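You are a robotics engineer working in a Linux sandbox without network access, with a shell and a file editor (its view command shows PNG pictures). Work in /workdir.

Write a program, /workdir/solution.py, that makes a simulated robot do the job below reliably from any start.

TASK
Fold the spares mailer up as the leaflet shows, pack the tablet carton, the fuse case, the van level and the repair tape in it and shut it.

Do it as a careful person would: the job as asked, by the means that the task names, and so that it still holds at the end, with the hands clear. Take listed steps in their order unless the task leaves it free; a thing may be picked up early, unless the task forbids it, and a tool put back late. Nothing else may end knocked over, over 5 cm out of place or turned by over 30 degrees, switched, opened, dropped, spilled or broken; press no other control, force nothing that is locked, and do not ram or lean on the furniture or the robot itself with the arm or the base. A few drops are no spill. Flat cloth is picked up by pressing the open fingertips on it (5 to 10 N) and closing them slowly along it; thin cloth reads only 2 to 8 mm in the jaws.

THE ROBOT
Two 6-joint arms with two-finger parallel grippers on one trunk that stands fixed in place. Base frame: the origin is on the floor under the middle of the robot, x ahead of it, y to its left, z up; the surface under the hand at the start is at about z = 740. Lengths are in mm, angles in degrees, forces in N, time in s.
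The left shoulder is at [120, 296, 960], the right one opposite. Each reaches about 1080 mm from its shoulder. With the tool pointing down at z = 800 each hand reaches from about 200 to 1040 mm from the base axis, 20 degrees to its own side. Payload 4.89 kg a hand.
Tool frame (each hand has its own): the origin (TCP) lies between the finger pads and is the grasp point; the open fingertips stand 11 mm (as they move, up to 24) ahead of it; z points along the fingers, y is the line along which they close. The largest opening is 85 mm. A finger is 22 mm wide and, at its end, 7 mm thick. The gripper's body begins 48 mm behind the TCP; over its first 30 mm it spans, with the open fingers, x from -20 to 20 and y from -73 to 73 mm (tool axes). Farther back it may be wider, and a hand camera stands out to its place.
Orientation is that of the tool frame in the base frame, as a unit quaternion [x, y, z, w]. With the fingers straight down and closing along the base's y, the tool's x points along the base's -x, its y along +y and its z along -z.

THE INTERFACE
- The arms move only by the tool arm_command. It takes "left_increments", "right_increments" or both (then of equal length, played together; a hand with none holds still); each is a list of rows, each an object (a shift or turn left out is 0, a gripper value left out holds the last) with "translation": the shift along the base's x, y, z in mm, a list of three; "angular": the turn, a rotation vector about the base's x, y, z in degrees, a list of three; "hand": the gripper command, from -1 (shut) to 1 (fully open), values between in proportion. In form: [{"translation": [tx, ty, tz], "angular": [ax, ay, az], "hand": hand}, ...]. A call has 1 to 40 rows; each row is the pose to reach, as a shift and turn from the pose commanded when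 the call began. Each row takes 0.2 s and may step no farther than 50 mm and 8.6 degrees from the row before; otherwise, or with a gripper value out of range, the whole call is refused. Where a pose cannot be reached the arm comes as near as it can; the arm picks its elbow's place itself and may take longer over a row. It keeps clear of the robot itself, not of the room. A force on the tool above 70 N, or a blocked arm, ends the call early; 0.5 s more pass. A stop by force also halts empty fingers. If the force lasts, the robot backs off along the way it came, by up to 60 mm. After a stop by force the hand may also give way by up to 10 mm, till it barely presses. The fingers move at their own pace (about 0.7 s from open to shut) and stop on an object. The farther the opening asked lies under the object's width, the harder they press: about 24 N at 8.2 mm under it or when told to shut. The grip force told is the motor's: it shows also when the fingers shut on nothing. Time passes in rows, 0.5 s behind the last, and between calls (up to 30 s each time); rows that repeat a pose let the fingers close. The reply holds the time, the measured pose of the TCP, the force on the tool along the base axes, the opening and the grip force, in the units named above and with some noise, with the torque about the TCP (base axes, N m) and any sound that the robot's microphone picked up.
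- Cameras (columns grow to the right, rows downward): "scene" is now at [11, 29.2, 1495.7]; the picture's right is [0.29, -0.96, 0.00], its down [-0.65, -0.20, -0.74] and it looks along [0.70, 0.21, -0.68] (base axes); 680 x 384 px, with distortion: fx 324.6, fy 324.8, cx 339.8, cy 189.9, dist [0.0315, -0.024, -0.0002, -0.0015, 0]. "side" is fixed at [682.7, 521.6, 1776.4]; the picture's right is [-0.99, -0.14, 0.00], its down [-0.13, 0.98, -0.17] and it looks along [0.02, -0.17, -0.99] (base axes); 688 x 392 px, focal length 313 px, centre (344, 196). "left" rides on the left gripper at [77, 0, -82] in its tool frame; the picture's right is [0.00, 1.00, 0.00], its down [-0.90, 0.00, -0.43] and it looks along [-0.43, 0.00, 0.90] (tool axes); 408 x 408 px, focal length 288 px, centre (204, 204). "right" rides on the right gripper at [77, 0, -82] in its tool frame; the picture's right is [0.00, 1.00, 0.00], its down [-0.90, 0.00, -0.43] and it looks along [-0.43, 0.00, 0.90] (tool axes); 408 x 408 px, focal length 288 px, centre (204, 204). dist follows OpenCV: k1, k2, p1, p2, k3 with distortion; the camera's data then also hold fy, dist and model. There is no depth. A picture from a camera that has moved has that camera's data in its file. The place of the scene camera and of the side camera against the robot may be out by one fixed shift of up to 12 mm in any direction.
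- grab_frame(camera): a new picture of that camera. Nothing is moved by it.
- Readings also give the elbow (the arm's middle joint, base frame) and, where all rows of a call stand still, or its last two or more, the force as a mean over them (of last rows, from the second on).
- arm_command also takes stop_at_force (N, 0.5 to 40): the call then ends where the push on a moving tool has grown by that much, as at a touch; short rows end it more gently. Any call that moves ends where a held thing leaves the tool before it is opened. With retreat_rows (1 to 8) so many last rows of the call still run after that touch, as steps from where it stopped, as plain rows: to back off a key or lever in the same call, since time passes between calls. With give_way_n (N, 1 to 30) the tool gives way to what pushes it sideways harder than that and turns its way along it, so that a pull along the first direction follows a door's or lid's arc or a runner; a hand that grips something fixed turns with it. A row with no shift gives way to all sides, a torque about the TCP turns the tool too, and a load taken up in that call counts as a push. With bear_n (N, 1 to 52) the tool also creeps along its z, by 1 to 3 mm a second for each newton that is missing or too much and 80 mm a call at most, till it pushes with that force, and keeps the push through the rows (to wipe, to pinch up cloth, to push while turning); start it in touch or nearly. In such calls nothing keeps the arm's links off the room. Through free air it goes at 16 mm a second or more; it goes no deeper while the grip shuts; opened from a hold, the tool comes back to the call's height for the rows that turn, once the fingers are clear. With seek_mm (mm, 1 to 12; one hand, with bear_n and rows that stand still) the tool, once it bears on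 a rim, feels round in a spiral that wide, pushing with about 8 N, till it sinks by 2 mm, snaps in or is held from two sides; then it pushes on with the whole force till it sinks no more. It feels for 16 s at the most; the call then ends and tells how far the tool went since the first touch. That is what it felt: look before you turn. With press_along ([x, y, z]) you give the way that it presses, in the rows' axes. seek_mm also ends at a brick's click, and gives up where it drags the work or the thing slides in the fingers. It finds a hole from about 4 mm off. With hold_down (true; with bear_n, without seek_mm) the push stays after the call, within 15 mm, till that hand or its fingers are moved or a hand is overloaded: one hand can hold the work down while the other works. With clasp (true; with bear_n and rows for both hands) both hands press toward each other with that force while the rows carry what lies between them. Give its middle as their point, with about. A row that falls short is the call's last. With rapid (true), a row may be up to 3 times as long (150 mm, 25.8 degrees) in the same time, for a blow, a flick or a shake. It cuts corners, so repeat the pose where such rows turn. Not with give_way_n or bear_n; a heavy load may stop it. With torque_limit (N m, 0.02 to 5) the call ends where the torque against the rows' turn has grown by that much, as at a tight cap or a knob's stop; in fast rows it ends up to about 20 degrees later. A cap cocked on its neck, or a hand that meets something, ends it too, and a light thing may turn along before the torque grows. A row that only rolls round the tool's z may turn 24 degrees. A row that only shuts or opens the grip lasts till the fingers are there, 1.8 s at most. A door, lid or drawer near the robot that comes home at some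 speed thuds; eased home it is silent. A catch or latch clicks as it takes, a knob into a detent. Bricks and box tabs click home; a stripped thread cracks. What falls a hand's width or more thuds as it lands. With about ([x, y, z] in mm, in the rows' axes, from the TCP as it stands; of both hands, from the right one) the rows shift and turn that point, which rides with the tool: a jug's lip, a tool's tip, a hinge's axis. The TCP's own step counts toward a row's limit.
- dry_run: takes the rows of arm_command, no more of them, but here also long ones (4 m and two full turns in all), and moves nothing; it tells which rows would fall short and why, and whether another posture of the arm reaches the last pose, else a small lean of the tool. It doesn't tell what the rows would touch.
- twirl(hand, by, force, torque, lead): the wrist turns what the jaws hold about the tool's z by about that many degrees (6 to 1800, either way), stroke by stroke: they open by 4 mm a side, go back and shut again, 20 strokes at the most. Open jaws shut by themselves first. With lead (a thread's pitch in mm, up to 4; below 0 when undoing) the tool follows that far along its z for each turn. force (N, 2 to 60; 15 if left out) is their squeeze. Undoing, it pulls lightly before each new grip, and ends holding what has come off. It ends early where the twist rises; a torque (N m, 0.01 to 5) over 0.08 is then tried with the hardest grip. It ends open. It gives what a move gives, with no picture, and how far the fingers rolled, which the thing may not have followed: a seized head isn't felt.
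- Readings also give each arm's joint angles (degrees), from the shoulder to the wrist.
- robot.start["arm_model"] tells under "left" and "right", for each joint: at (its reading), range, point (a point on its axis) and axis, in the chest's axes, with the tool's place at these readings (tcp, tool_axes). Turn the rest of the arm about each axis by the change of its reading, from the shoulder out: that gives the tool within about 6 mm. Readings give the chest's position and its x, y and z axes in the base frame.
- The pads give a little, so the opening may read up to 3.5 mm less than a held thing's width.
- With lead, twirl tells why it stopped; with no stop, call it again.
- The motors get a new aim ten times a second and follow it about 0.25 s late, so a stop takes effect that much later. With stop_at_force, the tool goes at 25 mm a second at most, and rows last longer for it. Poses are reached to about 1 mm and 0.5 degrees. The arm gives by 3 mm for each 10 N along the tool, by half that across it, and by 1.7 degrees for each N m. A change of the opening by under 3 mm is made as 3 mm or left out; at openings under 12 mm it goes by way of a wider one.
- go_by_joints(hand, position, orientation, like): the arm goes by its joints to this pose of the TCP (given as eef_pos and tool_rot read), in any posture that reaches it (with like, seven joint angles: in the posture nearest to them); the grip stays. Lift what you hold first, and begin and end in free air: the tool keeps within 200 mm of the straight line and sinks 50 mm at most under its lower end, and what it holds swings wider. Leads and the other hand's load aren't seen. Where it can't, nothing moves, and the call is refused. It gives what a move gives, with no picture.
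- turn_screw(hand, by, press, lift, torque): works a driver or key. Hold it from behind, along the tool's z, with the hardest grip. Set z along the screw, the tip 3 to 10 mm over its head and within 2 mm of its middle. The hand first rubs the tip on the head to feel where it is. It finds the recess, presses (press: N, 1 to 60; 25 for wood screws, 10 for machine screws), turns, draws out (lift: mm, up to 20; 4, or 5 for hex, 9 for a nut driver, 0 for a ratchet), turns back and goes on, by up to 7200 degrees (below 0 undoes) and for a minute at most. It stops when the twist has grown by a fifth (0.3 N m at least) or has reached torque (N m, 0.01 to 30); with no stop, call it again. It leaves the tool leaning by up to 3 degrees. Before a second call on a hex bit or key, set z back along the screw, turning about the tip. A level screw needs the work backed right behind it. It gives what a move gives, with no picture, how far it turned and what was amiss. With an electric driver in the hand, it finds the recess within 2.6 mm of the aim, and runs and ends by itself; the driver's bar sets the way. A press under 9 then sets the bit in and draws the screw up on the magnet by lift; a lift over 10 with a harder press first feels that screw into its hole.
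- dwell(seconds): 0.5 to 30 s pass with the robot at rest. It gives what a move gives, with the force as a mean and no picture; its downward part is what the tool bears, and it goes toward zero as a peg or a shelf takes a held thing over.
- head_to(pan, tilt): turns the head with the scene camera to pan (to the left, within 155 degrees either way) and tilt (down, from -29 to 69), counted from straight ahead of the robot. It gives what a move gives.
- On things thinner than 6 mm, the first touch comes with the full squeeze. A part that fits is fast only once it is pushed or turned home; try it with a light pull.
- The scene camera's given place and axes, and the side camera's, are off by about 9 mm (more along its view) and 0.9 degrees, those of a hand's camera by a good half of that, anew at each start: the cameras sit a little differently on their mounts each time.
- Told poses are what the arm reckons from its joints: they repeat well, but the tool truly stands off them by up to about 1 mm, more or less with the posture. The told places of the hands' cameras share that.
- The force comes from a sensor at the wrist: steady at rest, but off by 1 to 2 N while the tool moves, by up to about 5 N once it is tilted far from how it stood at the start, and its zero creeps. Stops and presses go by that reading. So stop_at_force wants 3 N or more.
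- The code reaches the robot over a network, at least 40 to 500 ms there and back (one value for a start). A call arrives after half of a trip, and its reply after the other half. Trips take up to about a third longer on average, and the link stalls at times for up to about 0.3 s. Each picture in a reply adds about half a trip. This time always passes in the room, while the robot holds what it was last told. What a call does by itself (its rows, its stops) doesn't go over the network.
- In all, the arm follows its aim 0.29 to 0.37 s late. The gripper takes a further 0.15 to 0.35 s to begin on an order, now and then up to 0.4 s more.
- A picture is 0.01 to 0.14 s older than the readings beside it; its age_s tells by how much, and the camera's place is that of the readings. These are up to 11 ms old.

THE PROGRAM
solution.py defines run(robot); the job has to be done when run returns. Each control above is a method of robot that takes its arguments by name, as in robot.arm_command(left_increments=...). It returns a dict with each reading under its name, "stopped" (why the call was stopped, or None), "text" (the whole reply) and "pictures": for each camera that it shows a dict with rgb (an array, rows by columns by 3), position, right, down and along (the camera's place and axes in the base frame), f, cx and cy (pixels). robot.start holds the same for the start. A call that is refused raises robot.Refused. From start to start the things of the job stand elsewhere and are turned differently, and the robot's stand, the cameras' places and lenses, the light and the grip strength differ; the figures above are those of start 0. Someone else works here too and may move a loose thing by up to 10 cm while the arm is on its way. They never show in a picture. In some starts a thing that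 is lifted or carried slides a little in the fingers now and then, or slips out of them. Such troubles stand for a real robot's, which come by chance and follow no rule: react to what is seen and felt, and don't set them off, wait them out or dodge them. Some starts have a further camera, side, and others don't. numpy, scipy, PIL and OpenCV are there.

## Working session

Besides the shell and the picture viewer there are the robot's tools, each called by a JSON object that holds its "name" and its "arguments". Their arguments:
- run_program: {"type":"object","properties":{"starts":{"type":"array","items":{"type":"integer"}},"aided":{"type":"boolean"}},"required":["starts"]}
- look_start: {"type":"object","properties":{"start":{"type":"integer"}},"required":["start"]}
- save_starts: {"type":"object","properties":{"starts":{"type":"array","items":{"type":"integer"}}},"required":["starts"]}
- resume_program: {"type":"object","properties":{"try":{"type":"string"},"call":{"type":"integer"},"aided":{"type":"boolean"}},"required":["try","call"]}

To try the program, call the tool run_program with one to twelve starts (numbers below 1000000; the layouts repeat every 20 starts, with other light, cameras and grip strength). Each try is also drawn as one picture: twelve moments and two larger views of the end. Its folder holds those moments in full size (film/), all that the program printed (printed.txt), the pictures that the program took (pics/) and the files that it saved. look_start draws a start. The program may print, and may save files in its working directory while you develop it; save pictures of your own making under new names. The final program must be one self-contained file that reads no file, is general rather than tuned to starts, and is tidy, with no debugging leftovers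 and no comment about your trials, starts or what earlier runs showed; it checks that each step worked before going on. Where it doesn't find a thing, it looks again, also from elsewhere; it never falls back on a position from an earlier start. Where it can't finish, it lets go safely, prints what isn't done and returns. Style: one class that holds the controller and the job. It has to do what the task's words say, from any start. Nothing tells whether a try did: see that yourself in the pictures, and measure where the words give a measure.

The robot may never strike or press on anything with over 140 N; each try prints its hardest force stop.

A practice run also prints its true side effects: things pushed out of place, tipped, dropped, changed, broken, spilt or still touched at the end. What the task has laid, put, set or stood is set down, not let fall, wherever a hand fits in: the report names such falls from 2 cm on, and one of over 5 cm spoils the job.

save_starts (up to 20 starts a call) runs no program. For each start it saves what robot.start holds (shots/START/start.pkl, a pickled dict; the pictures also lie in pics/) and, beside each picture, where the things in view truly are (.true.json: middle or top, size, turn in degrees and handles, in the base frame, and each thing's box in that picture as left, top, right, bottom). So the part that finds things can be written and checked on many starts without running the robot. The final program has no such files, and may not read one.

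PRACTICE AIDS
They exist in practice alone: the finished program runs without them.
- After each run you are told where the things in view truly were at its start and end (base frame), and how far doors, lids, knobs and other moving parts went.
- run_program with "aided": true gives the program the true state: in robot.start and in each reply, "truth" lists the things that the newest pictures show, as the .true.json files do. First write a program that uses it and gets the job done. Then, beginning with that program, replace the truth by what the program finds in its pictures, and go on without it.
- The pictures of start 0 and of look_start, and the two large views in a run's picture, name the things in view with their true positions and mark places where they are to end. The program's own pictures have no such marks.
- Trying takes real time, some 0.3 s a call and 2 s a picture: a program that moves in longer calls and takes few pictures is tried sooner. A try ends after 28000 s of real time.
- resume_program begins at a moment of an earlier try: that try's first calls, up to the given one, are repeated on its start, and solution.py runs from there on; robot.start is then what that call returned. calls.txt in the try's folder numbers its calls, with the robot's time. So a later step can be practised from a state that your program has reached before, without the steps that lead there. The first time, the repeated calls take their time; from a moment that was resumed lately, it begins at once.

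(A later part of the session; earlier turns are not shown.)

```bash
cd /workdir/dev; wc -l *.py; cat head.py motion.py
```

```text
   62 aid.py
   61 base.py
   20 common.py
   20 e1.py
   40 e2.py
   22 e3.py
   33 e4.py
   31 e5.py
  246 fold.py
  101 geo.py
  133 head.py
   23 k1.py
   18 k2.py
  100 mock.py
   15 mont.py
  111 motion.py
   18 ortho.py
   39 pack.py
    8 r1.py
   11 r2.py
   64 see0.py
   42 t1.py
   19 top.py
 1237 total
"""Folds a card mailer, packs four spares in it and shuts it, with two arms.

Lengths are in mm and angles in degrees.  The mailer's own frame lies on the table under the
middle of its base: x to the right, y toward the lid, z up.  `side` is +1 for its right and -1
for its left; at the place of work each hand serves its own side.
"""
import re
from collections import namedtuple

import cv2
import numpy as np
from scipy import ndimage
from scipy.spatial import cKDTree
from scipy.spatial.transform import Rotation

TABLE = 740.0
CARD = 3.0
UP = np.array([0.0, 0.0, 1.0])
HAND = {1: "right", -1: "left"}
ARM_AXIS = {"left": np.array([60.0, 420.0]), "right": np.array([60.0, -420.0])}
OPEN, SHUT = 85.0, 0.0
FAST, BRISK, SLOW = 46.0, 24.0, 10.0
FRONT_GRIP = np.array([-35.0, -56.5, 2.5])

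# Things to pack: length, width and height.
ITEMS = {
    "tablet carton": (78.0, 46.0, 19.0),
    "fuse case": (62.0, 44.0, 18.0),
    "van level": (56.0, 44.0, 16.0),
    "repair tape": (54.0, 54.0, 19.0),
}

# A pose of the TCP, with the opening of the jaws and the length of a row on the way there.
Pose = namedtuple("Pose", "p R gap pace", defaults=(None, FAST))


def vec(*values):
    return np.array(values, float)


def unit(v):
    return np.asarray(v, float) / np.linalg.norm(v)


def sind(angle):
    return np.sin(np.radians(angle))


def cosd(angle):
    return np.cos(np.radians(angle))


def wrap(angle, period=360.0):
    return (angle + period / 2) % period - period / 2


def bearing(v):
    return np.degrees(np.arctan2(v[1], v[0]))


def heading(angle):
    return vec(cosd(angle), sind(angle), 0)


def turn(axis, angle):
    return Rotation.from_rotvec(unit(axis) * np.radians(angle)).as_matrix()


def axes(z, x):
    """The tool orientation with this z axis and an x axis as near as can be to `x`."""
    z = unit(z)
    x = unit(np.asarray(x, float) - z * np.dot(x, z))
    return np.column_stack([x, np.cross(z, x), z])


def finger_length(gap):
    """How far the fingertips stand ahead of the TCP at this opening."""
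    return 24.3 - 13.3 * (gap / OPEN) ** 2.1


def shifted(pose, by, **changes):
    return pose._replace(p=pose.p + by, **changes)


def swung(pose, pivot, axis, angle, **changes):
    rotation = turn(axis, angle)
    return pose._replace(p=pivot + rotation @ (pose.p - pivot), R=rotation @ pose.R, **changes)


def die_cut():
    """The blank's panels: parent, a point on the hinge, the outward direction and the outline."""
    def both(half):
        return half + [(-x, y) for x, y in reversed(half)]

    panels = {
        "base": (None, (0, 0), (0, 0), both([(98.2, -56.5), (98.2, 56.5)])),
        "front": ("base", (0, -56.5), (0, -1), both([(95, -56.5), (95, -114.5)])),
        "back": ("base", (0, 56.5), (0, 1), both([(95, 56.5), (95, 114.8)])),
        "lid": ("back", (0, 114.8), (0, 1), both([(87, 114.8), (87, 224.2)])),
        "tuck": ("lid", (0, 224.2), (0, 1), both([(84, 224.2), (84, 255), (78, 270), (64, 276)])),
    }
    ear = [(95, 59.5), (145, 59.5), (145, 100), (122, 113), (95, 113)]
    wing = [(87, 118), (103, 123), (118, 138), (135, 166), (135, 206), (87, 218)]
    for side, hand in HAND.items():
        for name, parent, outline in (
            ("front ear", "front", [(x, -y) for x, y in ear]),
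            ("back ear", "back", ear),
            ("outer wall", "base", [(98.2, -58), (156.3, -58), (156.3, 58), (98.2, 58)]),
            ("wall top", hand + " outer wall", [(156.3, -55), (163.1, -55), (163.1, 55), (156.3, 55)]),
            ("inner wall", hand + " wall top", [(163.1, -54), (220, -52), (220, 52), (163.1, 54)]),
            ("wing", "lid", wing),
        ):
            panels[f"{hand} {name}"] = (parent, (side * outline[0][0], 0), (side, 0),
                                        [(side * x, y) for x, y in outline])
    return panels


PANELS = die_cut()
BLANK = np.array([(*(a + (b - a) * t), 0) for *_, outline in PANELS.values()
                  for a, b in zip(np.array(outline), np.roll(outline, -1, 0)) for t in (0, 0.33, 0.67)])


class MailerJob:
    def __init__(self, robot):
        self.robot = robot
        self.readings = robot.start
        self.aim = {}
        for hand in HAND.values():
            self.aim[hand] = Pose(*self.measured(hand), min(OPEN, self.opening(hand)))
        self.origin, self.yaw = None, None
        self.angles = dict.fromkeys(PANELS, 0.0)
        self.items = {}

    # ------------------------------------------------------------------ moving the arms

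    def measured(self, hand):
        return (np.array(self.readings[hand + "_eef_pos"], float),
                Rotation.from_quat(self.readings[hand + "_tool_rot"]).as_matrix())

    def opening(self, hand):
        return self.readings[hand + "_grip_width"]

    def force(self, hand):
        return np.array(self.readings[hand + "_wrist_force"], float)

    def rows(self, hand, path):
        """Cuts a path into rows that the arm accepts."""
        last, rows = self.aim[hand], []
        for pose in path:
            spin = Rotation.from_matrix(pose.R @ last.R.T).as_rotvec()
            roll = abs(spin @ last.R[:, 2]) > 0.9999 * np.linalg.norm(spin)
            still = np.linalg.norm(pose.p - last.p) < 0.01
            most = 22.0 if roll and still and pose.pace == FAST else min(8.3, pose.pace / 2.5)
            count = max(np.linalg.norm(pose.p - last.p) / pose.pace, np.degrees(np.linalg.norm(spin)) / most)
            count = max(1, int(np.ceil(count - 1e-6)))
            gap = last.gap if pose.gap is None else pose.gap
            for t in np.arange(1, count + 1) / count:
                rows.append(Pose(last.p + (pose.p - last.p) * t,
                                 Rotation.from_rotvec(spin * t).as_matrix() @ last.R, gap))
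            last = rows[-1]
        return rows

    def increments(self, hand, rows):
        start = self.aim[hand]
        return [{"translation": (row.p - start.p).round(3).tolist(),
                 "angular": Rotation.from_matrix(row.R @ start.R.T).as_rotvec(degrees=True).round(4).tolist(),
                 "hand": float(np.clip(2 * row.gap / OPEN - 1, -1, 1))} for row in rows]

    def move(self, paths, **options):
        """Plays one path for each hand named, together.  Returns why they were stopped, if so."""
        todo = {hand: self.rows(hand, path) for hand, path in paths.items()}
        while any(todo.values()):
            count = min(40, max(map(len, todo.values())))
            batch = {hand: (rows + rows[-1:] * 40)[:count] for hand, rows in todo.items() if rows}
            self.readings = self.robot.arm_command(
                **{hand + "_increments": self.increments(hand, rows) for hand, rows in batch.items()}, **options)
            stop = self.readings["stopped"]
            for hand, rows in batch.items():
                self.aim[hand] = rows[-1]
                todo[hand] = todo[hand][count:]
            if stop:
                row = re.search(r"row (\d+)", stop)
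                row = min(int(row.group(1)), count) if row else count
                for hand, rows in batch.items():
                    self.aim[hand] = Pose(*self.measured(hand), rows[row - 1].gap)
                if "left the tool" not in stop:
                    return stop
                todo = {hand: self.rows(hand, rows[row - 1:] + todo[hand]) for hand, rows in batch.items()}
            elif "bear_n" in options:
                for hand in batch:
                    self.aim[hand] = Pose(*self.measured(hand), self.aim[hand].gap)
        return None

    def go(self, hand, *path, **options):
        return self.move({hand: path}, **options)

    def jaws(self, hand, gap):
        self.go(hand, self.aim[hand]._replace(gap=gap))

    def raised(self, hand, height, **changes):
        """The hand's present aim, moved straight up until it is this high over the table."""
        pose = self.aim[hand]
        return shifted(pose, UP * max(0.0, TABLE + height - pose.p[2]), **{"pace": FAST, **changes})

    def touch_down(self, hand, depth, force=4.0):
        """Lowers the hand by at most `depth` until it meets something.  Tells whether it did."""
        return bool(self.go(hand, shifted(self.aim[hand], -UP * depth, pace=4.0), stop_at_force=force))

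    def press(self, hand, force):
        """Bears down with a hand that is all but in touch, and keeps that up."""
        for _ in range(3):
            self.go(hand, *[self.aim[hand]] * 3, bear_n=force, hold_down=True, press_along=[0, 0, -1])
            if self.force(hand)[2] > 0.6 * force:
                return
        raise RuntimeError("the mailer could not be held down")

    # ------------------------------------------------------------------ poses on the mailer

    def world(self, *point):
        return self.origin + turn(UP, self.yaw) @ vec(*point)

    def along(self, *direction):
        return turn(UP, self.yaw) @ vec(*direction)

    def tip(self, point, z, x, gap=SHUT, pace=FAST):
        """The pose that has the shut fingertips at a point of the mailer's frame."""
        rotation = turn(UP, self.yaw) @ axes(z, x)
        return Pose(self.world(*point) - rotation[:, 2] * finger_length(SHUT), rotation, gap, pace)

    def leaning(self, side, point, lean, gap=SHUT, pace=FAST, x=(0, -1, 0)):
        """As `tip`, with the hand leaning out toward its own side."""
        return self.tip(point, (-side * sind(lean), 0, -cosd(lean)), x, gap, pace)

    def lookout(self, side, gap=SHUT):
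        """Where a hand waits, clear of the mailer and with its camera on it."""
        return self.leaning(side, (side * 110, -60, 195), 20, gap)

    def hold_down(self, side, x, y, lean):
        """The way down to a spot where the shut fingers can press the card on the table."""
        spot = vec(side * x, y, CARD + 5)
        return [self.leaning(side, spot + (side * 50, 0, 110), lean),
                self.leaning(side, spot + (0, 0, 25), lean),
                self.leaning(side, spot + (0, 0, 2), lean, pace=SLOW)]
```

```bash
cd /workdir/dev; cat fold.py
```

```text
    # ------------------------------------------------------------------ bringing the blank into reach

    def inside_table(self, points):
        """How far points lie inside the table's outline."""
        local = (np.atleast_2d(points)[:, :2] - self.corner[:2]) @ np.array([self.edge[:2], self.inward[:2]]).T
        return np.minimum(local.min(1), self.depth - local[:, 1])

    def clearance(self, points, but=None):
        """The least distance from points to the leaflet and to the things that lie about."""
        points = np.atleast_2d(points)[:, :2]
        gaps = [self.fixtures.query(points)[0].min()]
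        for name, (centre, _) in self.items.items():
            if name != but:
                reach = np.hypot(*ITEMS[name][:2]) / 2
                gaps.append(np.linalg.norm(points - centre[:2], axis=1).min() - reach)
        return min(gaps)

    def choose_workplace(self):
        """A place that both hands reach, with table under the mailer and room from the leaflet."""
        facing = turn(UP, -90)
        borne = np.array([(x, y, 0) for x, y in ((98, -57), (-98, -57), (140, -15), (-140, -15))]) @ facing.T
        swept = np.vstack([BLANK, [(x, y, 0) for x in (250, 320) for y in (-40, 40)]]) @ facing.T

        def cost(place):
            return (np.linalg.norm((place - vec(520, 0, TABLE)) * (1.5, 1, 1))
                    + 5 * max(0, 40 - self.inside_table(place + borne).min())
                    + 5 * max(0, 50 - self.fixtures.query((place + swept)[:, :2])[0].min()))

        return min((vec(x, y, TABLE) for x in range(440, 601, 10) for y in range(-100, 121, 10)), key=cost)

    def route(self, grip, origin, yaw):
        """Places for the blank, held at `grip`, on the clearest of a few ways to a new place."""
        start, end = self.world(*grip), origin + turn(UP, yaw) @ grip
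        swing = wrap(yaw - self.yaw)
        t = np.linspace(0, 1, 13)[1:]
        ways = [[(start + (end - start) * a - self.inward * bow * np.sin(np.pi * a), self.yaw + swing * b)
                 for a, b in zip(t ** (1 / lag), t ** lag)] for bow in (0, 25) for lag in (1, 1.4, 0.7, 2, 0.5)]

        def room(way):
            return min(40, min(self.clearance(p + (BLANK - grip) @ turn(UP, a).T) for p, a in way))

        return max(ways, key=room)

    def carry(self, hand, grip, origin, yaw, lift):
        """Draws the blank over the table by the part that the hand holds."""
        held, start = self.aim[hand], self.world(*grip)
        path = [shifted(held, UP * lift, pace=SLOW)]
        for point, angle in self.route(grip, origin, yaw):
            path.append(shifted(swung(held, start, UP, angle - self.yaw), point - start + UP * lift, pace=35.0))
        self.origin, self.yaw = origin, yaw
        self.go(hand, *path, path[-1])

    def slide_out(self, hinge):
        """Slides the blank until this point of a crease lies just beyond the table's edge."""
        share = 0.54
        for _ in range(8):
            excess = (self.world(*hinge) - self.corner) @ self.inward + 12
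            if -18 < excess < 12:
                return
            spot, stroke = self.world(0, 30, CARD), np.clip(excess / share, -150, 150)
            outward = unit(vec(*(spot[:2] - ARM_AXIS["left"]), 0))
            rotation = axes(outward * sind(30) - UP * cosd(30), -outward)
            touch = Pose(spot + UP * 5.5 - rotation[:, 2] * finger_length(SHUT), rotation, SHUT)
            self.go("left", shifted(touch, UP * 90), shifted(touch, UP * 25), shifted(touch, UP * 4, pace=SLOW))
            self.touch_down("left", 14)
            end = shifted(self.aim["left"], -self.inward * stroke, pace=6.0)
            self.go("left", self.aim["left"], end, end, bear_n=6, press_along=[0, 0, -1])
            before = self.origin
            self.origin = self.origin - self.inward * stroke * share
            self.go("left", shifted(self.aim["left"], UP * 15, pace=SLOW), self.overlook(self.world(0, 20, 0)))
            self.locate("left")
            share = np.clip((before - self.origin) @ self.inward / stroke, 0.45, 1.0)
        raise RuntimeError("the blank would not slide to the table's edge")

    def overlook(self, point, height=250.0, azimuth=180.0, gap=OPEN):
        """A pose with the tool straight down and the hand's camera on a point of the table."""
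        out = heading(azimuth)
        return Pose(point + UP * height + out * (0.477 * (height + 82) - 77), axes(-UP, out), gap)

    def flap_pose(self, hinge, out, angle, gap, back=0.0, pace=FAST):
        """The pose of a hand that pinches a flap from its free edge, the flap raised by `angle`."""
        radial = vec(*out) * cosd(angle) + UP * sind(angle)
        return self.tip(vec(*hinge) + radial * (24 + back), -radial, np.cross(UP, out), gap, pace)

    def pinch_overhang(self, hinge, out):
        """Takes hold of a flap that stands out over the table's edge."""
        clear = self.flap_pose(hinge, out, 30, OPEN, back=70)
        self.go("left", shifted(clear, UP * 130), clear, clear, self.flap_pose(hinge, out, 30, OPEN, pace=15.0))
        self.jaws("left", SHUT)

    def front_wall_arc(self, first, last, step=8.0, pace=FAST):
        """The way of the left hand as it turns the front wall, which it pinches, about its crease."""
        return [self.flap_pose(FRONT_GRIP, (0, -1, 0), angle, SHUT, pace=pace)
                for angle in np.linspace(first, last, int(np.ceil(abs(last - first) / step)) + 1)[1:]]

    def fetch_blank(self):
        self.slide_out(FRONT_GRIP)
        self.pinch_overhang(FRONT_GRIP, (0, -1, 0))
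        self.go("left", *self.front_wall_arc(30, 90, step=4.0))
        self.angles["front"] = 90.0
        self.note("front folded")
        self.carry("left", FRONT_GRIP, self.workplace, -90.0, 12)

    # ------------------------------------------------------------------ folding

    def wait(self, seconds):
        self.readings = self.robot.dwell(seconds=seconds)

    def crease_front_wall(self):
        """Holds the front wall far past square for a while, so that it will stay standing."""
        self.go("left", self.flap_pose(FRONT_GRIP, (0, -1, 0), 90, SHUT, pace=SLOW), *self.front_wall_arc(90, 141, 6.0))
        self.wait(16)
        self.note("front creased", "scene")
        self.go("left", *self.front_wall_arc(141, 90, 3.0))

    def fold_ear(self, side, end):
        """Sweeps a front (`end` -1) or back (+1) ear well past square, so that it stays in."""
        def at(angle):
            reach = np.interp(angle, (40, 100, 150), (35, 31, 35))
            x = 95 + reach * cosd(angle) + 6.5 * sind(angle)
            y = 56.5 - reach * sind(angle) + 12.5 * cosd(angle)
            return self.leaning(side, (side * x, end * y, 15), 45, pace=BRISK)

        hand = HAND[side]
        start = self.leaning(side, (side * 130, end * 84, 15), 45, pace=BRISK)
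        outside = shifted(start, self.along(side * 38, 0, 14), pace=FAST)
        sweep = [at(angle) for angle in np.linspace(0, 162, 19)]
        self.go(hand, self.leaning(side, (side * 175, 0, 110), 40), self.leaning(side, (side * 170, end * 50, 60), 45),
                outside, start, *sweep)
        self.wait(4)
        self.note("ear held", "scene")
        self.go(hand, self.leaning(side, (side * 66, 0, 15), 45, pace=BRISK),
                self.leaning(side, (side * 66, 0, 75), 40, pace=BRISK), self.lookout(side))
        self.angles[f"{hand} {'back' if end > 0 else 'front'} ear"] = 84.0
        self.note("ear", hand, "scene")

    def pinch_front_wall(self):
        def at(height, gap, pace=FAST):
            return self.leaning(1, (20 + 0.47 * (height - 22), -57.5, height), 25, gap, pace, x=(1, 0, 0))

        self.go("right", at(120, 44.0), at(70, 44.0), at(22, 44.0, SLOW))
        self.jaws("right", SHUT)
        self.angles["front"] = 90.0

    def back_wall_pose(self, angle, gap, back=0.0, pace=BRISK):
        """The left hand pinching the end of the back wall, across its ear."""
        radial = vec(0, cosd(angle), sind(angle))
        z = vec(sind(70), 0, 0) - radial * cosd(70)
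        return self.tip(vec(-76, 56.5, 1.5) + 26 * radial - z * back, z, radial, gap, pace)

    def tipped(self, pose, side, angle, foot=220.0):
        """Where a pose gets to when the mailer is tipped so that this side rises."""
        return swung(pose, self.world(-side * foot, 0, 0), self.along(0, -side, 0), angle)

    def raise_back_wall(self):
        """The right hand tips the blank by its front wall; the left takes the back wall up."""
        def lifted(pose, tip, sag):
            return self.tipped(swung(pose, self.world(0, -56.5, 1.5), self.along(-1, 0, 0), sag), -1, tip)

        level = self.aim["right"]._replace(pace=SLOW)
        beside = lifted(self.back_wall_pose(0, 44.0, back=95, pace=FAST), 15, 4)
        self.move({"right": [self.tipped(level, -1, 15)],
                   "left": [self.leaning(-1, (-200, 20, 200), 45, x=(0, 1, 1)), shifted(beside, UP * 40), beside]})
        self.note("tipped", "left", "scene")
        self.go("left", lifted(self.back_wall_pose(0, 44.0), 15, 4))
        self.jaws("left", SHUT)
        self.note("back pinched", "left", "scene")
        self.go("left", *[lifted(self.back_wall_pose(angle, SHUT), 15, 4 - angle / 22.5) for angle in np.linspace(4, 90, 22)])
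        self.note("back up", "left", "scene")
        tips = np.linspace(13.5, 0, 10)
        self.move({"right": [self.tipped(level._replace(pace=FAST), -1, tip) for tip in tips],
                   "left": [lifted(self.back_wall_pose(90, SHUT), tip, 0) for tip in tips]})
        self.angles["back"] = 90.0
        self.note("back set", "left", "scene")

    def side_wall_path(self, side):
        """Raises a side flap from below, rolls its inner wall over and squeezes the two together."""
        path = []
        for angle in np.linspace(22, 90, 10):
            clear = np.interp(angle, (20, 45, 90), (21, 15, 9.5))
            x, z = vec(98.2, 1.5) + 102 * vec(cosd(angle), sind(angle)) + clear * vec(sind(angle), -cosd(angle))
            path.append(self.leaning(side, (side * x, 0, z), np.interp(angle, (50, 90), (45, 30)), pace=BRISK))
        for bend in np.linspace(12, 150, 13):
            lean = np.interp(bend, (0, 50, 110, 150), (30, 18, 13, 3))
            finger = (vec(97.2, 59.6) + 6.8 * vec(-sind(bend / 2), cosd(bend / 2))
                      + np.interp(bend, (110, 150), (37, 46)) * vec(-sind(bend), cosd(bend))
                      + np.interp(bend, (0, 40), (10, 4)) * vec(cosd(bend), sind(bend)))
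            behind = np.interp(bend, (0, 30, 90, 130, 150), (100, 114, 112, 104, 102))
            gap = np.clip((behind - finger[0]) / cosd(lean) - 3, 0, OPEN)
            x, z = (finger + (gap / 2 + 3) * vec(cosd(lean), -sind(lean))
                    - (finger_length(SHUT) - finger_length(gap)) * vec(sind(lean), cosd(lean)))
            path += [self.leaning(side, (side * x, 0, z), lean, gap, SLOW)]
        for gap, rise in ((26, 1), (19, 2.5), (13, 4), (7, 4)):
            path += [self.leaning(side, (side * (100.5 - max(gap, 10) / 2), 0, z + rise), 0, gap, SLOW)] * 2
        return path

    def roll_side_wall(self, side):
        """The other hand, which grips a wall, tips the mailer so this one gets under the flap."""
        hand, other = HAND[side], HAND[-side]
        level = self.aim[other]._replace(pace=SLOW)
        tipped = self.tipped(level, side, 6.5) if side > 0 else self.tipped(level, side, 8.3, foot=99.0)
        beside = self.leaning(side, (side * 245, 0, 11), 45, pace=SLOW)
        self.move({other: [tipped], hand: [shifted(beside, UP * 110, pace=FAST), shifted(beside, UP * 25, pace=FAST),
                                           beside, beside]})
        self.note("tipped", hand)
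        self.go(hand, self.leaning(side, (side * 205, 0, 11), 45, pace=SLOW),
                self.leaning(side, (side * 202, 0, 18), 45, pace=SLOW))
        self.go(other, shifted(level, -UP * 1.5))
        self.note("under", hand, other)
        path = self.side_wall_path(side)
        for a, b in ((0, 10), (10, 15), (15, 19), (19, 23), (23, 40)):
            self.go(hand, *path[a:b])
            self.note(f"side {b}", "scene")
        self.jaws(hand, SHUT)
        self.angles.update({f"{hand} {part}": 90.0 for part in
                            ("outer wall", "wall top", "inner wall", "front ear", "back ear")})
        self.note("squeezed", other)

    def let_go(self, side, gap, back=70.0):
        hand = HAND[side]
        self.jaws(hand, gap)
        clear = shifted(self.aim[hand], -self.aim[hand].R[:, 2] * back, pace=BRISK)
        self.go(hand, clear, shifted(clear, self.along(0, -60, 60) * (back > 70), pace=FAST), self.lookout(side, gap))

    def fold(self):
        self.crease_front_wall()
        self.go("right", self.lookout(1))
        self.locate("right")
        self.fold_ear(1, -1)
        self.let_go(-1, 36.0)
        self.locate("left")
        self.pinch_front_wall()
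        self.fold_ear(-1, -1)
        self.raise_back_wall()
        self.let_go(1, 36.0)
        self.locate("right")
        self.fold_ear(1, 1)
        self.roll_side_wall(1)
        self.let_go(-1, 30.0, back=90.0)
        self.locate("left")
        self.fold_ear(-1, 1)
        self.roll_side_wall(-1)
        self.let_go(1, 36.0)
        self.let_go(-1, 36.0)
        self.locate("right")
        self.locate("left")
```

```bash
cd /workdir/dev; cat see0.py pack.py aid.py r1.py r2.py mk.sh; cat mock.py
```

```text
    # ------------------------------------------------------------------ seeing

    def picture(self, camera):
        return self.robot.grab_frame(camera=camera)["pictures"][camera]

    @staticmethod
    def project(shot, points):
        """Where points show in a picture: columns, rows and depths."""
        view = (points - np.array(shot["position"])) @ np.array([shot["right"], shot["down"], shot["along"]]).T
        depth = view[..., 2]
        x, y = (np.clip(view[..., i] / np.maximum(depth, 1), -1.5, 1.5) for i in (0, 1))
        k1, k2, p1, p2, k3 = shot.get("dist", (0,) * 5)
        r2 = x * x + y * y
        gain = 1 + r2 * (k1 + r2 * (k2 + r2 * k3))
        x, y = (x * gain + 2 * p1 * x * y + p2 * (r2 + 2 * x * x), y * gain + p1 * (r2 + 2 * y * y) + 2 * p2 * x * y)
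        return shot["f"] * x + shot["cx"] - 0.5, shot.get("fy", shot["f"]) * y + shot["cy"] - 0.5, depth

    def plan_view(self, shot, xs, ys, height=0.0):
        """A picture laid out on a level grid: its points, their colours and which are in view."""
        x, y = np.meshgrid(xs, ys, indexing="ij")
        points = np.dstack([x, y, np.full(x.shape, TABLE + height)])
        u, v, depth = self.project(shot, points)
        rows, columns = shot["rgb"].shape[:2]
        colours = cv2.remap(shot["rgb"], u.astype("f4"), v.astype("f4"), cv2.INTER_LINEAR).astype("f4")
        return points, colours, (u > 1) & (v > 1) & (u < columns - 2) & (v < rows - 2) & (depth > 1)

    def find_table(self, shot):
        """Finds the table's near corner, the way its front edge runs and what stands on it."""
        points, colours, seen = self.plan_view(shot, np.arange(100, 1400, 4.0), np.arange(-800, 900, 4.0))
        colours = cv2.GaussianBlur(colours, (0, 0), 1) + 4
        centre = vec(680, 0, TABLE)
        middle = seen & (np.linalg.norm(points - centre, axis=2) < 200)
        warmth = np.log(colours[..., 0] / colours[..., 2])
        wood = seen & (warmth > 0.62 * np.median(warmth[middle])) & (colours[..., 0] > 0.3 * np.median(colours[middle, 0]))
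        labels, _ = ndimage.label(ndimage.binary_opening(wood, iterations=2))
        top = ndimage.binary_fill_holes(labels == np.bincount(labels[middle & (labels > 0)]).argmax())
        hull = cv2.fillPoly(np.zeros(top.shape, "u1"), [cv2.convexHull(np.argwhere(top)[:, ::-1].astype("i4"))], 1)
        rim = (top & ~ndimage.binary_erosion(top) & ndimage.binary_erosion(seen, iterations=3)
               & ~ndimage.binary_erosion(hull, iterations=25))

        def sides(angle):
            found = []
            for outward in (heading(angle + 90), heading(angle + 180), heading(angle - 90)):
                offsets = (points[rim] - centre) @ outward
                votes = ndimage.gaussian_filter1d(np.histogram(offsets, 500, (0, 1000))[0].astype(float), 2)
                found.append((votes.max() ** 2, 2 * votes.argmax() + 1))
            return np.array(found).T

        angle = max(np.arange(-30, 90, 0.5), key=lambda a: sides(a)[0].sum())
        front, end, back = sides(angle)[1]
        self.edge, self.inward, self.depth = heading(angle), heading(angle - 90), front + back
        self.corner = centre - self.inward * front - self.edge * end
        on_table = self.inside_table(points.reshape(-1, 3)).reshape(top.shape) > 25
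        standing = ndimage.binary_opening(on_table & seen & ~top, iterations=2)
        self.fixtures = cKDTree(np.vstack([points[standing & ~ndimage.binary_erosion(standing)][:, :2], (3000, 0)]))

    def survey(self):
        down = axes(-UP, (-1, 0, 0))
        self.move({"left": [Pose(vec(430, 620, 1030), down, OPEN)], "right": [Pose(vec(420, -330, 1060), down, OPEN)]})
        self.readings = self.robot.head_to(pan=8, tilt=47)
        shot = self.picture("scene")
        self.find_table(shot)
        self.workplace = self.choose_workplace()

    # ------------------------------------------------------------------ handling the things

    def grasp_pose(self, name, hand, centre, yaw):
        """Straight down over a thing, closing across it, with the camera toward the arm's foot."""
        home = bearing(ARM_AXIS[hand] - centre[:2])
        azimuth = home if name == "repair tape" else home + wrap(yaw - home, 180)
        width = ITEMS[name][1]
        return Pose(vec(*centre[:2], TABLE + 4 + finger_length(width)), axes(-UP, heading(azimuth)), width + 28)

    def pick(self, name, hand):
        self.go(hand, self.raised(hand, 150), self.overlook(self.items[name][0], 150, bearing(ARM_AXIS[hand] - self.items[name][0][:2])))
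        self.find_item(name, hand)
        grasp = self.grasp_pose(name, hand, *self.items[name])
        self.go(hand, shifted(grasp, UP * 70), shifted(grasp, UP * 30), grasp._replace(pace=SLOW))
        self.jaws(hand, ITEMS[name][1] - 9)
        self.note("picked " + name)

    def park(self, name):
        """Sets a thing down where the blank will not pass."""
        facing = turn(UP, -90)
        busy = cKDTree(np.vstack([self.workplace + np.vstack([BLANK, [(x, 0, 0) for x in (270, 320, 370)]]) @ facing.T]
                                 + [p + BLANK @ turn(UP, a).T
                                    for p, a in self.route(vec(0, 0, 0), self.workplace, -90.0)])[:, :2])
        places = [vec(x, y, TABLE) for x in range(300, 900, 20) for y in range(-500, 0, 20)]
        places = [p for p in places if 330 < np.linalg.norm(p[:2] - ARM_AXIS["right"]) < 800
                  and (p - self.corner) @ self.inward < self.depth - 190
                  and self.inside_table(p)[0] > 60 and self.fixtures.query(p[:2])[0] > 110]
        place = max(places, key=lambda p: min(busy.query(p[:2])[0], 110) + min(self.clearance(p, name), 80)
                    - 0.05 * np.linalg.norm(p - self.workplace))
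        self.pick(name, "right")
        held = self.aim["right"]
        azimuth = bearing(ARM_AXIS["right"] - place[:2])
        there = Pose(vec(*place[:2], held.p[2] + 0.5), axes(-UP, heading(azimuth)), pace=SLOW)
        self.go("right", shifted(held, UP * 20, pace=SLOW), shifted(held, UP * 70),
                shifted(there, UP * 70, pace=FAST), shifted(there, UP * 20, pace=FAST), there)
        self.jaws("right", ITEMS[name][1] + 25)
        self.go("right", self.raised("right", 120))
        self.items[name] = (place, azimuth)


import builtins
LOG=[]
def print(*a):
    LOG.append(' '.join(str(x) for x in a))
    if MOCK: builtins.print(*a)
    else: open('log.txt','w').write('\n'.join(LOG)+'\n')
MOCK=False
NAMES={'front wall':'front','back wall':'back','tuck flap':'tuck','left lid wing':'left wing','right lid wing':'right wing'}
class Spy:
    def __init__(s,robot):
        s._r=robot; s.start=robot.start; s.Refused=robot.Refused; s.tr={}; s.n=0; s.fresh={}; s.take(robot.start); s.log=[]
    def take(s,o):
        s.fresh={}
        for t in o.get('truth',[]) or []:
            n=t['name'].replace('spares mailer ',''); n=NAMES.get(n,n); s.tr[n]=t; s.fresh[n]=t
    def __getattr__(s,name):
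        f=getattr(s._r,name)
        def call(**kw):
            o=f(**kw); s.take(o); s.n+=1
            if o.get('stopped'): print('   STOP',s.n,o['stopped'][:130])
            for l in o.get('text','').split('\n'):
                if any(w in l for w in ('short','sound','click','thud','heard')): print('   TEXT',s.n,l[:200])
            return o
        return call
def short(n): return ''.join(w[0] for w in n.split()) if ' ' in n else n
class Aided(MailerJob):
    def __init__(s,robot):
        super().__init__(Spy(robot)); s.shots=[]
    def picture(s,camera):
        shot=super().picture(camera)
        import json
        if type(s.robot._r).__name__!='Mock':
            s.shots.append(dict(n=s.robot.n,camera=camera,position=list(map(float,shot['position'])),truth=dict(s.robot.fresh),alltruth=dict(s.robot.tr),origin=None if s.origin is None else list(s.origin),yaw=s.yaw,angles=dict(s.angles),items={k:[list(v[0]),v[1]] for k,v in s.items.items()},readings={k:v for k,v in s.readings.items() if k not in('pictures','truth','arm_model','text')},caller=[f.function for f in __import__('inspect').stack()[1:4]]))
            json.dump(s.shots,open('shots.json','w'),default=lambda o:np.asarray(o).tolist())
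        return shot
    def note(s,tag,*cams):
        for c in cams: s.picture(c)
        m=s.robot.tr['spares mailer']; r=s.readings
        err='' if s.origin is None else 'off %s %.0f'%((turn(UP,-s.yaw)@(vec(*m['centre'])-s.origin)).round(0),wrap(m['yaw']-s.yaw))
        print(f"{s.robot.n} t{r['t']:.0f} {tag}: {err} tilt {m['tilt']}",' '.join(f"{short(k)}={t['now']:.0f}" for k,t in s.robot.fresh.items() if 'now' in t and abs(t['now'])>1),'| L',s.force('left').round(0),s.opening('left'),'R',s.force('right').round(0),s.opening('right'))
    def locate(s,hand):
        s.note('locate',hand); s.settruth()
    def settruth(s):
        m=s.robot.tr['spares mailer']; s.origin=vec(*m['centre'][:2],TABLE); s.yaw=m['yaw']
    def find_item(s,name,hand):
        s.picture(hand); t=s.robot.tr[name]; s.items[name]=(vec(*t['centre'][:2],TABLE),t['yaw'])
    def survey(s):
        super().survey(); s.settruth()
        for n in ITEMS:
            t=s.robot.tr[n]; s.items[n]=(vec(*t['centre'][:2],TABLE),t['yaw'])
        print('table',s.corner,bearing(s.edge),s.depth,'work',s.workplace)
np.set_printoptions(suppress=True,precision=1)
def resumed(robot,cam=None,work=None):
    j=Aided(robot)
    j.corner=vec(0,3000,TABLE); j.edge=heading(0); j.inward=heading(-90); j.depth=6000; j.fixtures=cKDTree([(3000,0)])
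    for h in ('left','right'):
        if j.opening(h)<13: j.aim[h]=j.aim[h]._replace(gap=0.0)
    j.picture('scene'); j.settruth(); j.workplace=j.origin
    for n in ITEMS:
        if n in j.robot.tr: t=j.robot.tr[n]; j.items[n]=(vec(*t['centre'][:2],TABLE),t['yaw'])
    return j
def run(robot):
    j=Aided(robot); j.survey()
    j.park('van level'); j.park('repair tape')
    j.go('right',j.raised('right',200),Pose(j.workplace+vec(60,-260,230),axes(-UP,(-1,0,0)),SHUT))
    j.go('left',j.overlook(j.world(0,40,0))); j.locate('left')
    j.fetch_blank()
    j.note('carried')
    j.fold()
def run(robot):
    j=resumed(robot); j.press('left',25)
    j.crease_back_wall()
    j.pinch_front_wall(); j.note('front pinched','scene')
    j.go("left", j.raised("left", 45, pace=SLOW))
    j.fold_ears(-1); j.note('ears','scene')
    j.roll_side_wall(-1)
    j.let_go(1,36.0); j.locate('right')
    j.fold_ears(1)
    j.roll_side_wall(1)
    j.let_go(1,36.0); j.let_go(-1,36.0); j.locate('right'); j.locate('left')
#!/bin/bash
cd /workdir/dev; cat head.py motion.py see0.py pack.py fold.py aid.py "$1" > ../solution.py
import sys,pickle,importlib.util,numpy as np,glob,os
sys.path.insert(0,'/workdir/dev')
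from geo import Arm,gripper,pdist,Rot,A,rz,unit
from common import truth
OLD={'front ear':'fe','back ear':'be','outer wall':'out','wall top':'top','inner wall':'in','wing':'wing'}
def old(n):
    w=n.split(' ',1); return OLD[w[1]]+w[0][0].upper() if len(w)>1 else n
def segd(a,b,c,d):
    t=np.linspace(0,1,12)[:,None]; P=a+(b-a)*t; Q=c+(d-c)*t; return np.linalg.norm(P[:,None]-Q,axis=2).min()
class Mock:
    mock=1
    class Refused(Exception): pass
    def __init__(s,n,verbose=1):
        s.start=pickle.load(open(f'/workdir/shots/{n}/start.pkl','rb')); s.T=truth(n); s.start['truth']=list(s.T.values()); s.v=verbose
        s.arm={h:Arm(h,s.start) for h in('left','right')}; s.q={h:a.q0.copy() for h,a in s.arm.items()}
        s.cmd={h:a.fk(a.q0)[:2] for h,a in s.arm.items()}; s.g={h:85. for h in s.arm}; s.t=0; s.job=None; s.n=0; s.F={h:0 for h in s.arm}; s.bad=[]
    def state(s,stopped=None):
        o={'t':s.t,'stopped':stopped,'text':'','pictures':{}}; j=s.job
        for h in s.arm:
            p,R=s.cmd[h]; o[h+'_eef_pos']=list(p); o[h+'_tool_rot']=list(Rot.from_matrix(R).as_quat()); o[h+'_grip_width']=round(max(s.g[h],2.5),1); o[h+'_wrist_force']=[0,0,s.F[h]]; o[h+'_grasp_force']=20
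            q=s.q[h]; o[h+'_joint angles']=[q[0],q[1],0,*q[2:]]
        if j is not None and j.origin is not None:
            s.T['spares mailer']=dict(s.T['spares mailer'],centre=list(j.origin),yaw=j.yaw)
            for n,(c,y) in j.items.items(): s.T[n]=dict(s.T[n],centre=list(c),yaw=y)
        o['truth']=[t for t in s.T.values() if 'now' not in t]
        return o
    def arm_command(s,left_increments=None,right_increments=None,**kw):
        s.n+=1; inc={h:r for h,r in(('left',left_increments),('right',right_increments)) if r}; N=len(next(iter(inc.values()))); assert N<=40 and all(len(r)==N for r in inc.values())
        base=dict(s.cmd); msg={}; touch={}; stop=None
        f=sys._getframe(); names=[]
        while f:
            if f.f_code.co_filename.endswith('solution.py') and f.f_code.co_name not in('call','move','go','run','jaws'): names.append(f'{f.f_code.co_name}:{f.f_lineno}')
            f=f.f_back
        if 'stop_at_force' in kw: N=max(1,N//2); stop=f'stopped in row {N}: touch'
        def worst(k,v,i):
            if k not in msg or v<msg[k][0]: msg[k]=(round(float(v),1),i)
        for i in range(N):
            for h,r in inc.items():
                p=base[h][0]+r[i]['translation']; R=Rot.from_rotvec(r[i]['angular'],degrees=True).as_matrix()@base[h][1]
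                dp=np.linalg.norm(p-s.cmd[h][0]); rv=Rot.from_matrix(R@s.cmd[h][1].T).as_rotvec(degrees=True); da=np.linalg.norm(rv)
                assert dp<=50 and (da<=8.6 or (da<=24 and dp<.1 and abs(rv@R[:,2])>.999*da)),(dp,da,names)
                q,e=s.arm[h].ik(p,R,s.q[h]); dq=abs(q-s.q[h]).max(); s.q[h]=q; s.cmd[h]=(p,R); s.g[h]=(r[i]['hand']+1)*42.5; s.F[h]=kw.get('bear_n',0)
                if e>1: worst(h+' IK',-e,i)
                if dq>25: worst(h+' jump',-dq,i)
                m=np.minimum(q-s.arm[h].lim[:,0],s.arm[h].lim[:,1]-q)
                if m.min()<6: worst(f'{h} limit{m.argmin()}',m.min(),i)
                if abs(np.sin(np.radians(q[4])))<.25: worst(h+' sing',abs(np.sin(np.radians(q[4])))*57,i)
                H=gripper(s.g[h])@R.T+p; j=s.job
                if j is not None and hasattr(j,'corner'):
                    low=H[H[:,2]<746]
                    if len(low):
                        low=low[j.inside_table(low)>-10]
                        if len(low) and low[:,2].min()<742: worst(h+' table',low[:,2].min()-740,i)
                    if s.v>1 and j.origin is not None:
                        L=(H-j.origin)@rz(j.yaw); L=L[(L[:,2]<235)&(abs(L[:,0])<235)&(L[:,1]>-130)&(L[:,1]<290)]
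                        if len(L):
                            for k,d in pdist(L,{old(k):v for k,v in j.angles.items()}).items():
                                if d<4: touch.setdefault(h[0]+':'+k,[]).append(i)
            C={h:s.arm[h].capsules(s.q[h]) for h in s.arm}
            d=min(segd(a,b,c,e)-r1-r2 for a,b,r1 in C['left'][2:] for c,e,r2 in C['right'][2:])
            if d<25: worst('arms',d,i)
            if np.linalg.norm(s.cmd['left'][0]-s.cmd['right'][0])<320:
                from scipy.spatial import cKDTree
                Hs=[gripper(s.g[h])[::5]@s.cmd[h][1].T+s.cmd[h][0] for h in s.arm]; d=cKDTree(Hs[0]).query(Hs[1],distance_upper_bound=30)[0].min()
                if d<25: worst('hands',d,i)
            for h in s.arm:
                for a,b,r in C[h][2:5]:
                    z=min(a[2],b[2])-r-740
                    if z<30: worst(h+' wristlow',z,i)
                    if min(a[0],b[0])-r<80 and min(abs(a[1]),abs(b[1]))<250: worst(h+' trunk',min(a[0],b[0])-r,i)
                j=s.job
                if j is not None and hasattr(j,'fixtures'):
                    if not hasattr(s,'leaf'):
                        F=j.fixtures.data[:-1]-j.corner[:2]; u=F@j.edge[:2]; v=F@j.inward[:2]; k=(u<1100)&(v>300); v0=np.percentile(v[k],1); u0=u[k&(v<v0+30)].min()
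                        a_,b_=np.meshgrid(np.linspace(0,420,43),np.linspace(0,1,34)); 
                        from scipy.spatial import cKDTree as K
                        s.leaf=K(j.corner+(u0+a_.reshape(-1,1))*j.edge+(v0+193*b_.reshape(-1,1))*j.inward+A(0,0,265)*b_.reshape(-1,1))
                        if s.v: print('   leaflet foot',round(u0),round(v0))
                    P=np.vstack([np.c_[a+(b-a)*np.linspace(0,1,10)[:,None],np.full(10,r+8)] for a,b,r in C[h][2:]]+[np.c_[gripper(s.g[h])[::7]@s.cmd[h][1].T+s.cmd[h][0],np.zeros(len(gripper(s.g[h])[::7]))]])
                    d=(s.leaf.query(P[:,:3],distance_upper_bound=120)[0]-P[:,3]).min()
                    if d<20: worst(h+' leaflet',d,i)
                    d=(j.depth-(P[:,:3]-j.corner)@j.inward-P[:,3]).min()
                    if d<20: worst(h+' wall',d,i)
        s.t+=N*.2+.9
        if msg: s.bad.append((names[:2],msg))
        if s.v and (msg or touch): print('      call',s.n,N,names[:2],msg,{k:(v[0],v[-1]) for k,v in touch.items()})
        return s.state(stop)
    def grab_frame(s,camera):
        s.t+=.4; o=s.state(); return {'pictures':{camera:s.start['pictures'][camera]},'truth':o['truth'],'text':''}
    def head_to(s,**k): s.t+=1.5; return s.state()
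    def dwell(s,seconds): s.t+=seconds+.4; return s.state()
def load():
    sp=importlib.util.spec_from_file_location('solution','/workdir/solution.py'); m=importlib.util.module_from_spec(sp); sp.loader.exec_module(m); return m
if __name__=='__main__':
    m=load(); m.MOCK=True; v=int(sys.argv[1]); init=m.Aided.__init__
    def hook(j,robot): init(j,robot); robot.job=j
    m.Aided.__init__=hook
    if v<3: m.Aided.note=lambda *a,**k:None
    for n in sys.argv[2:]:
        r=Mock(int(n),v); print('== start',n); m.run(r); print('calls',r.n,'t',round(r.t))
```

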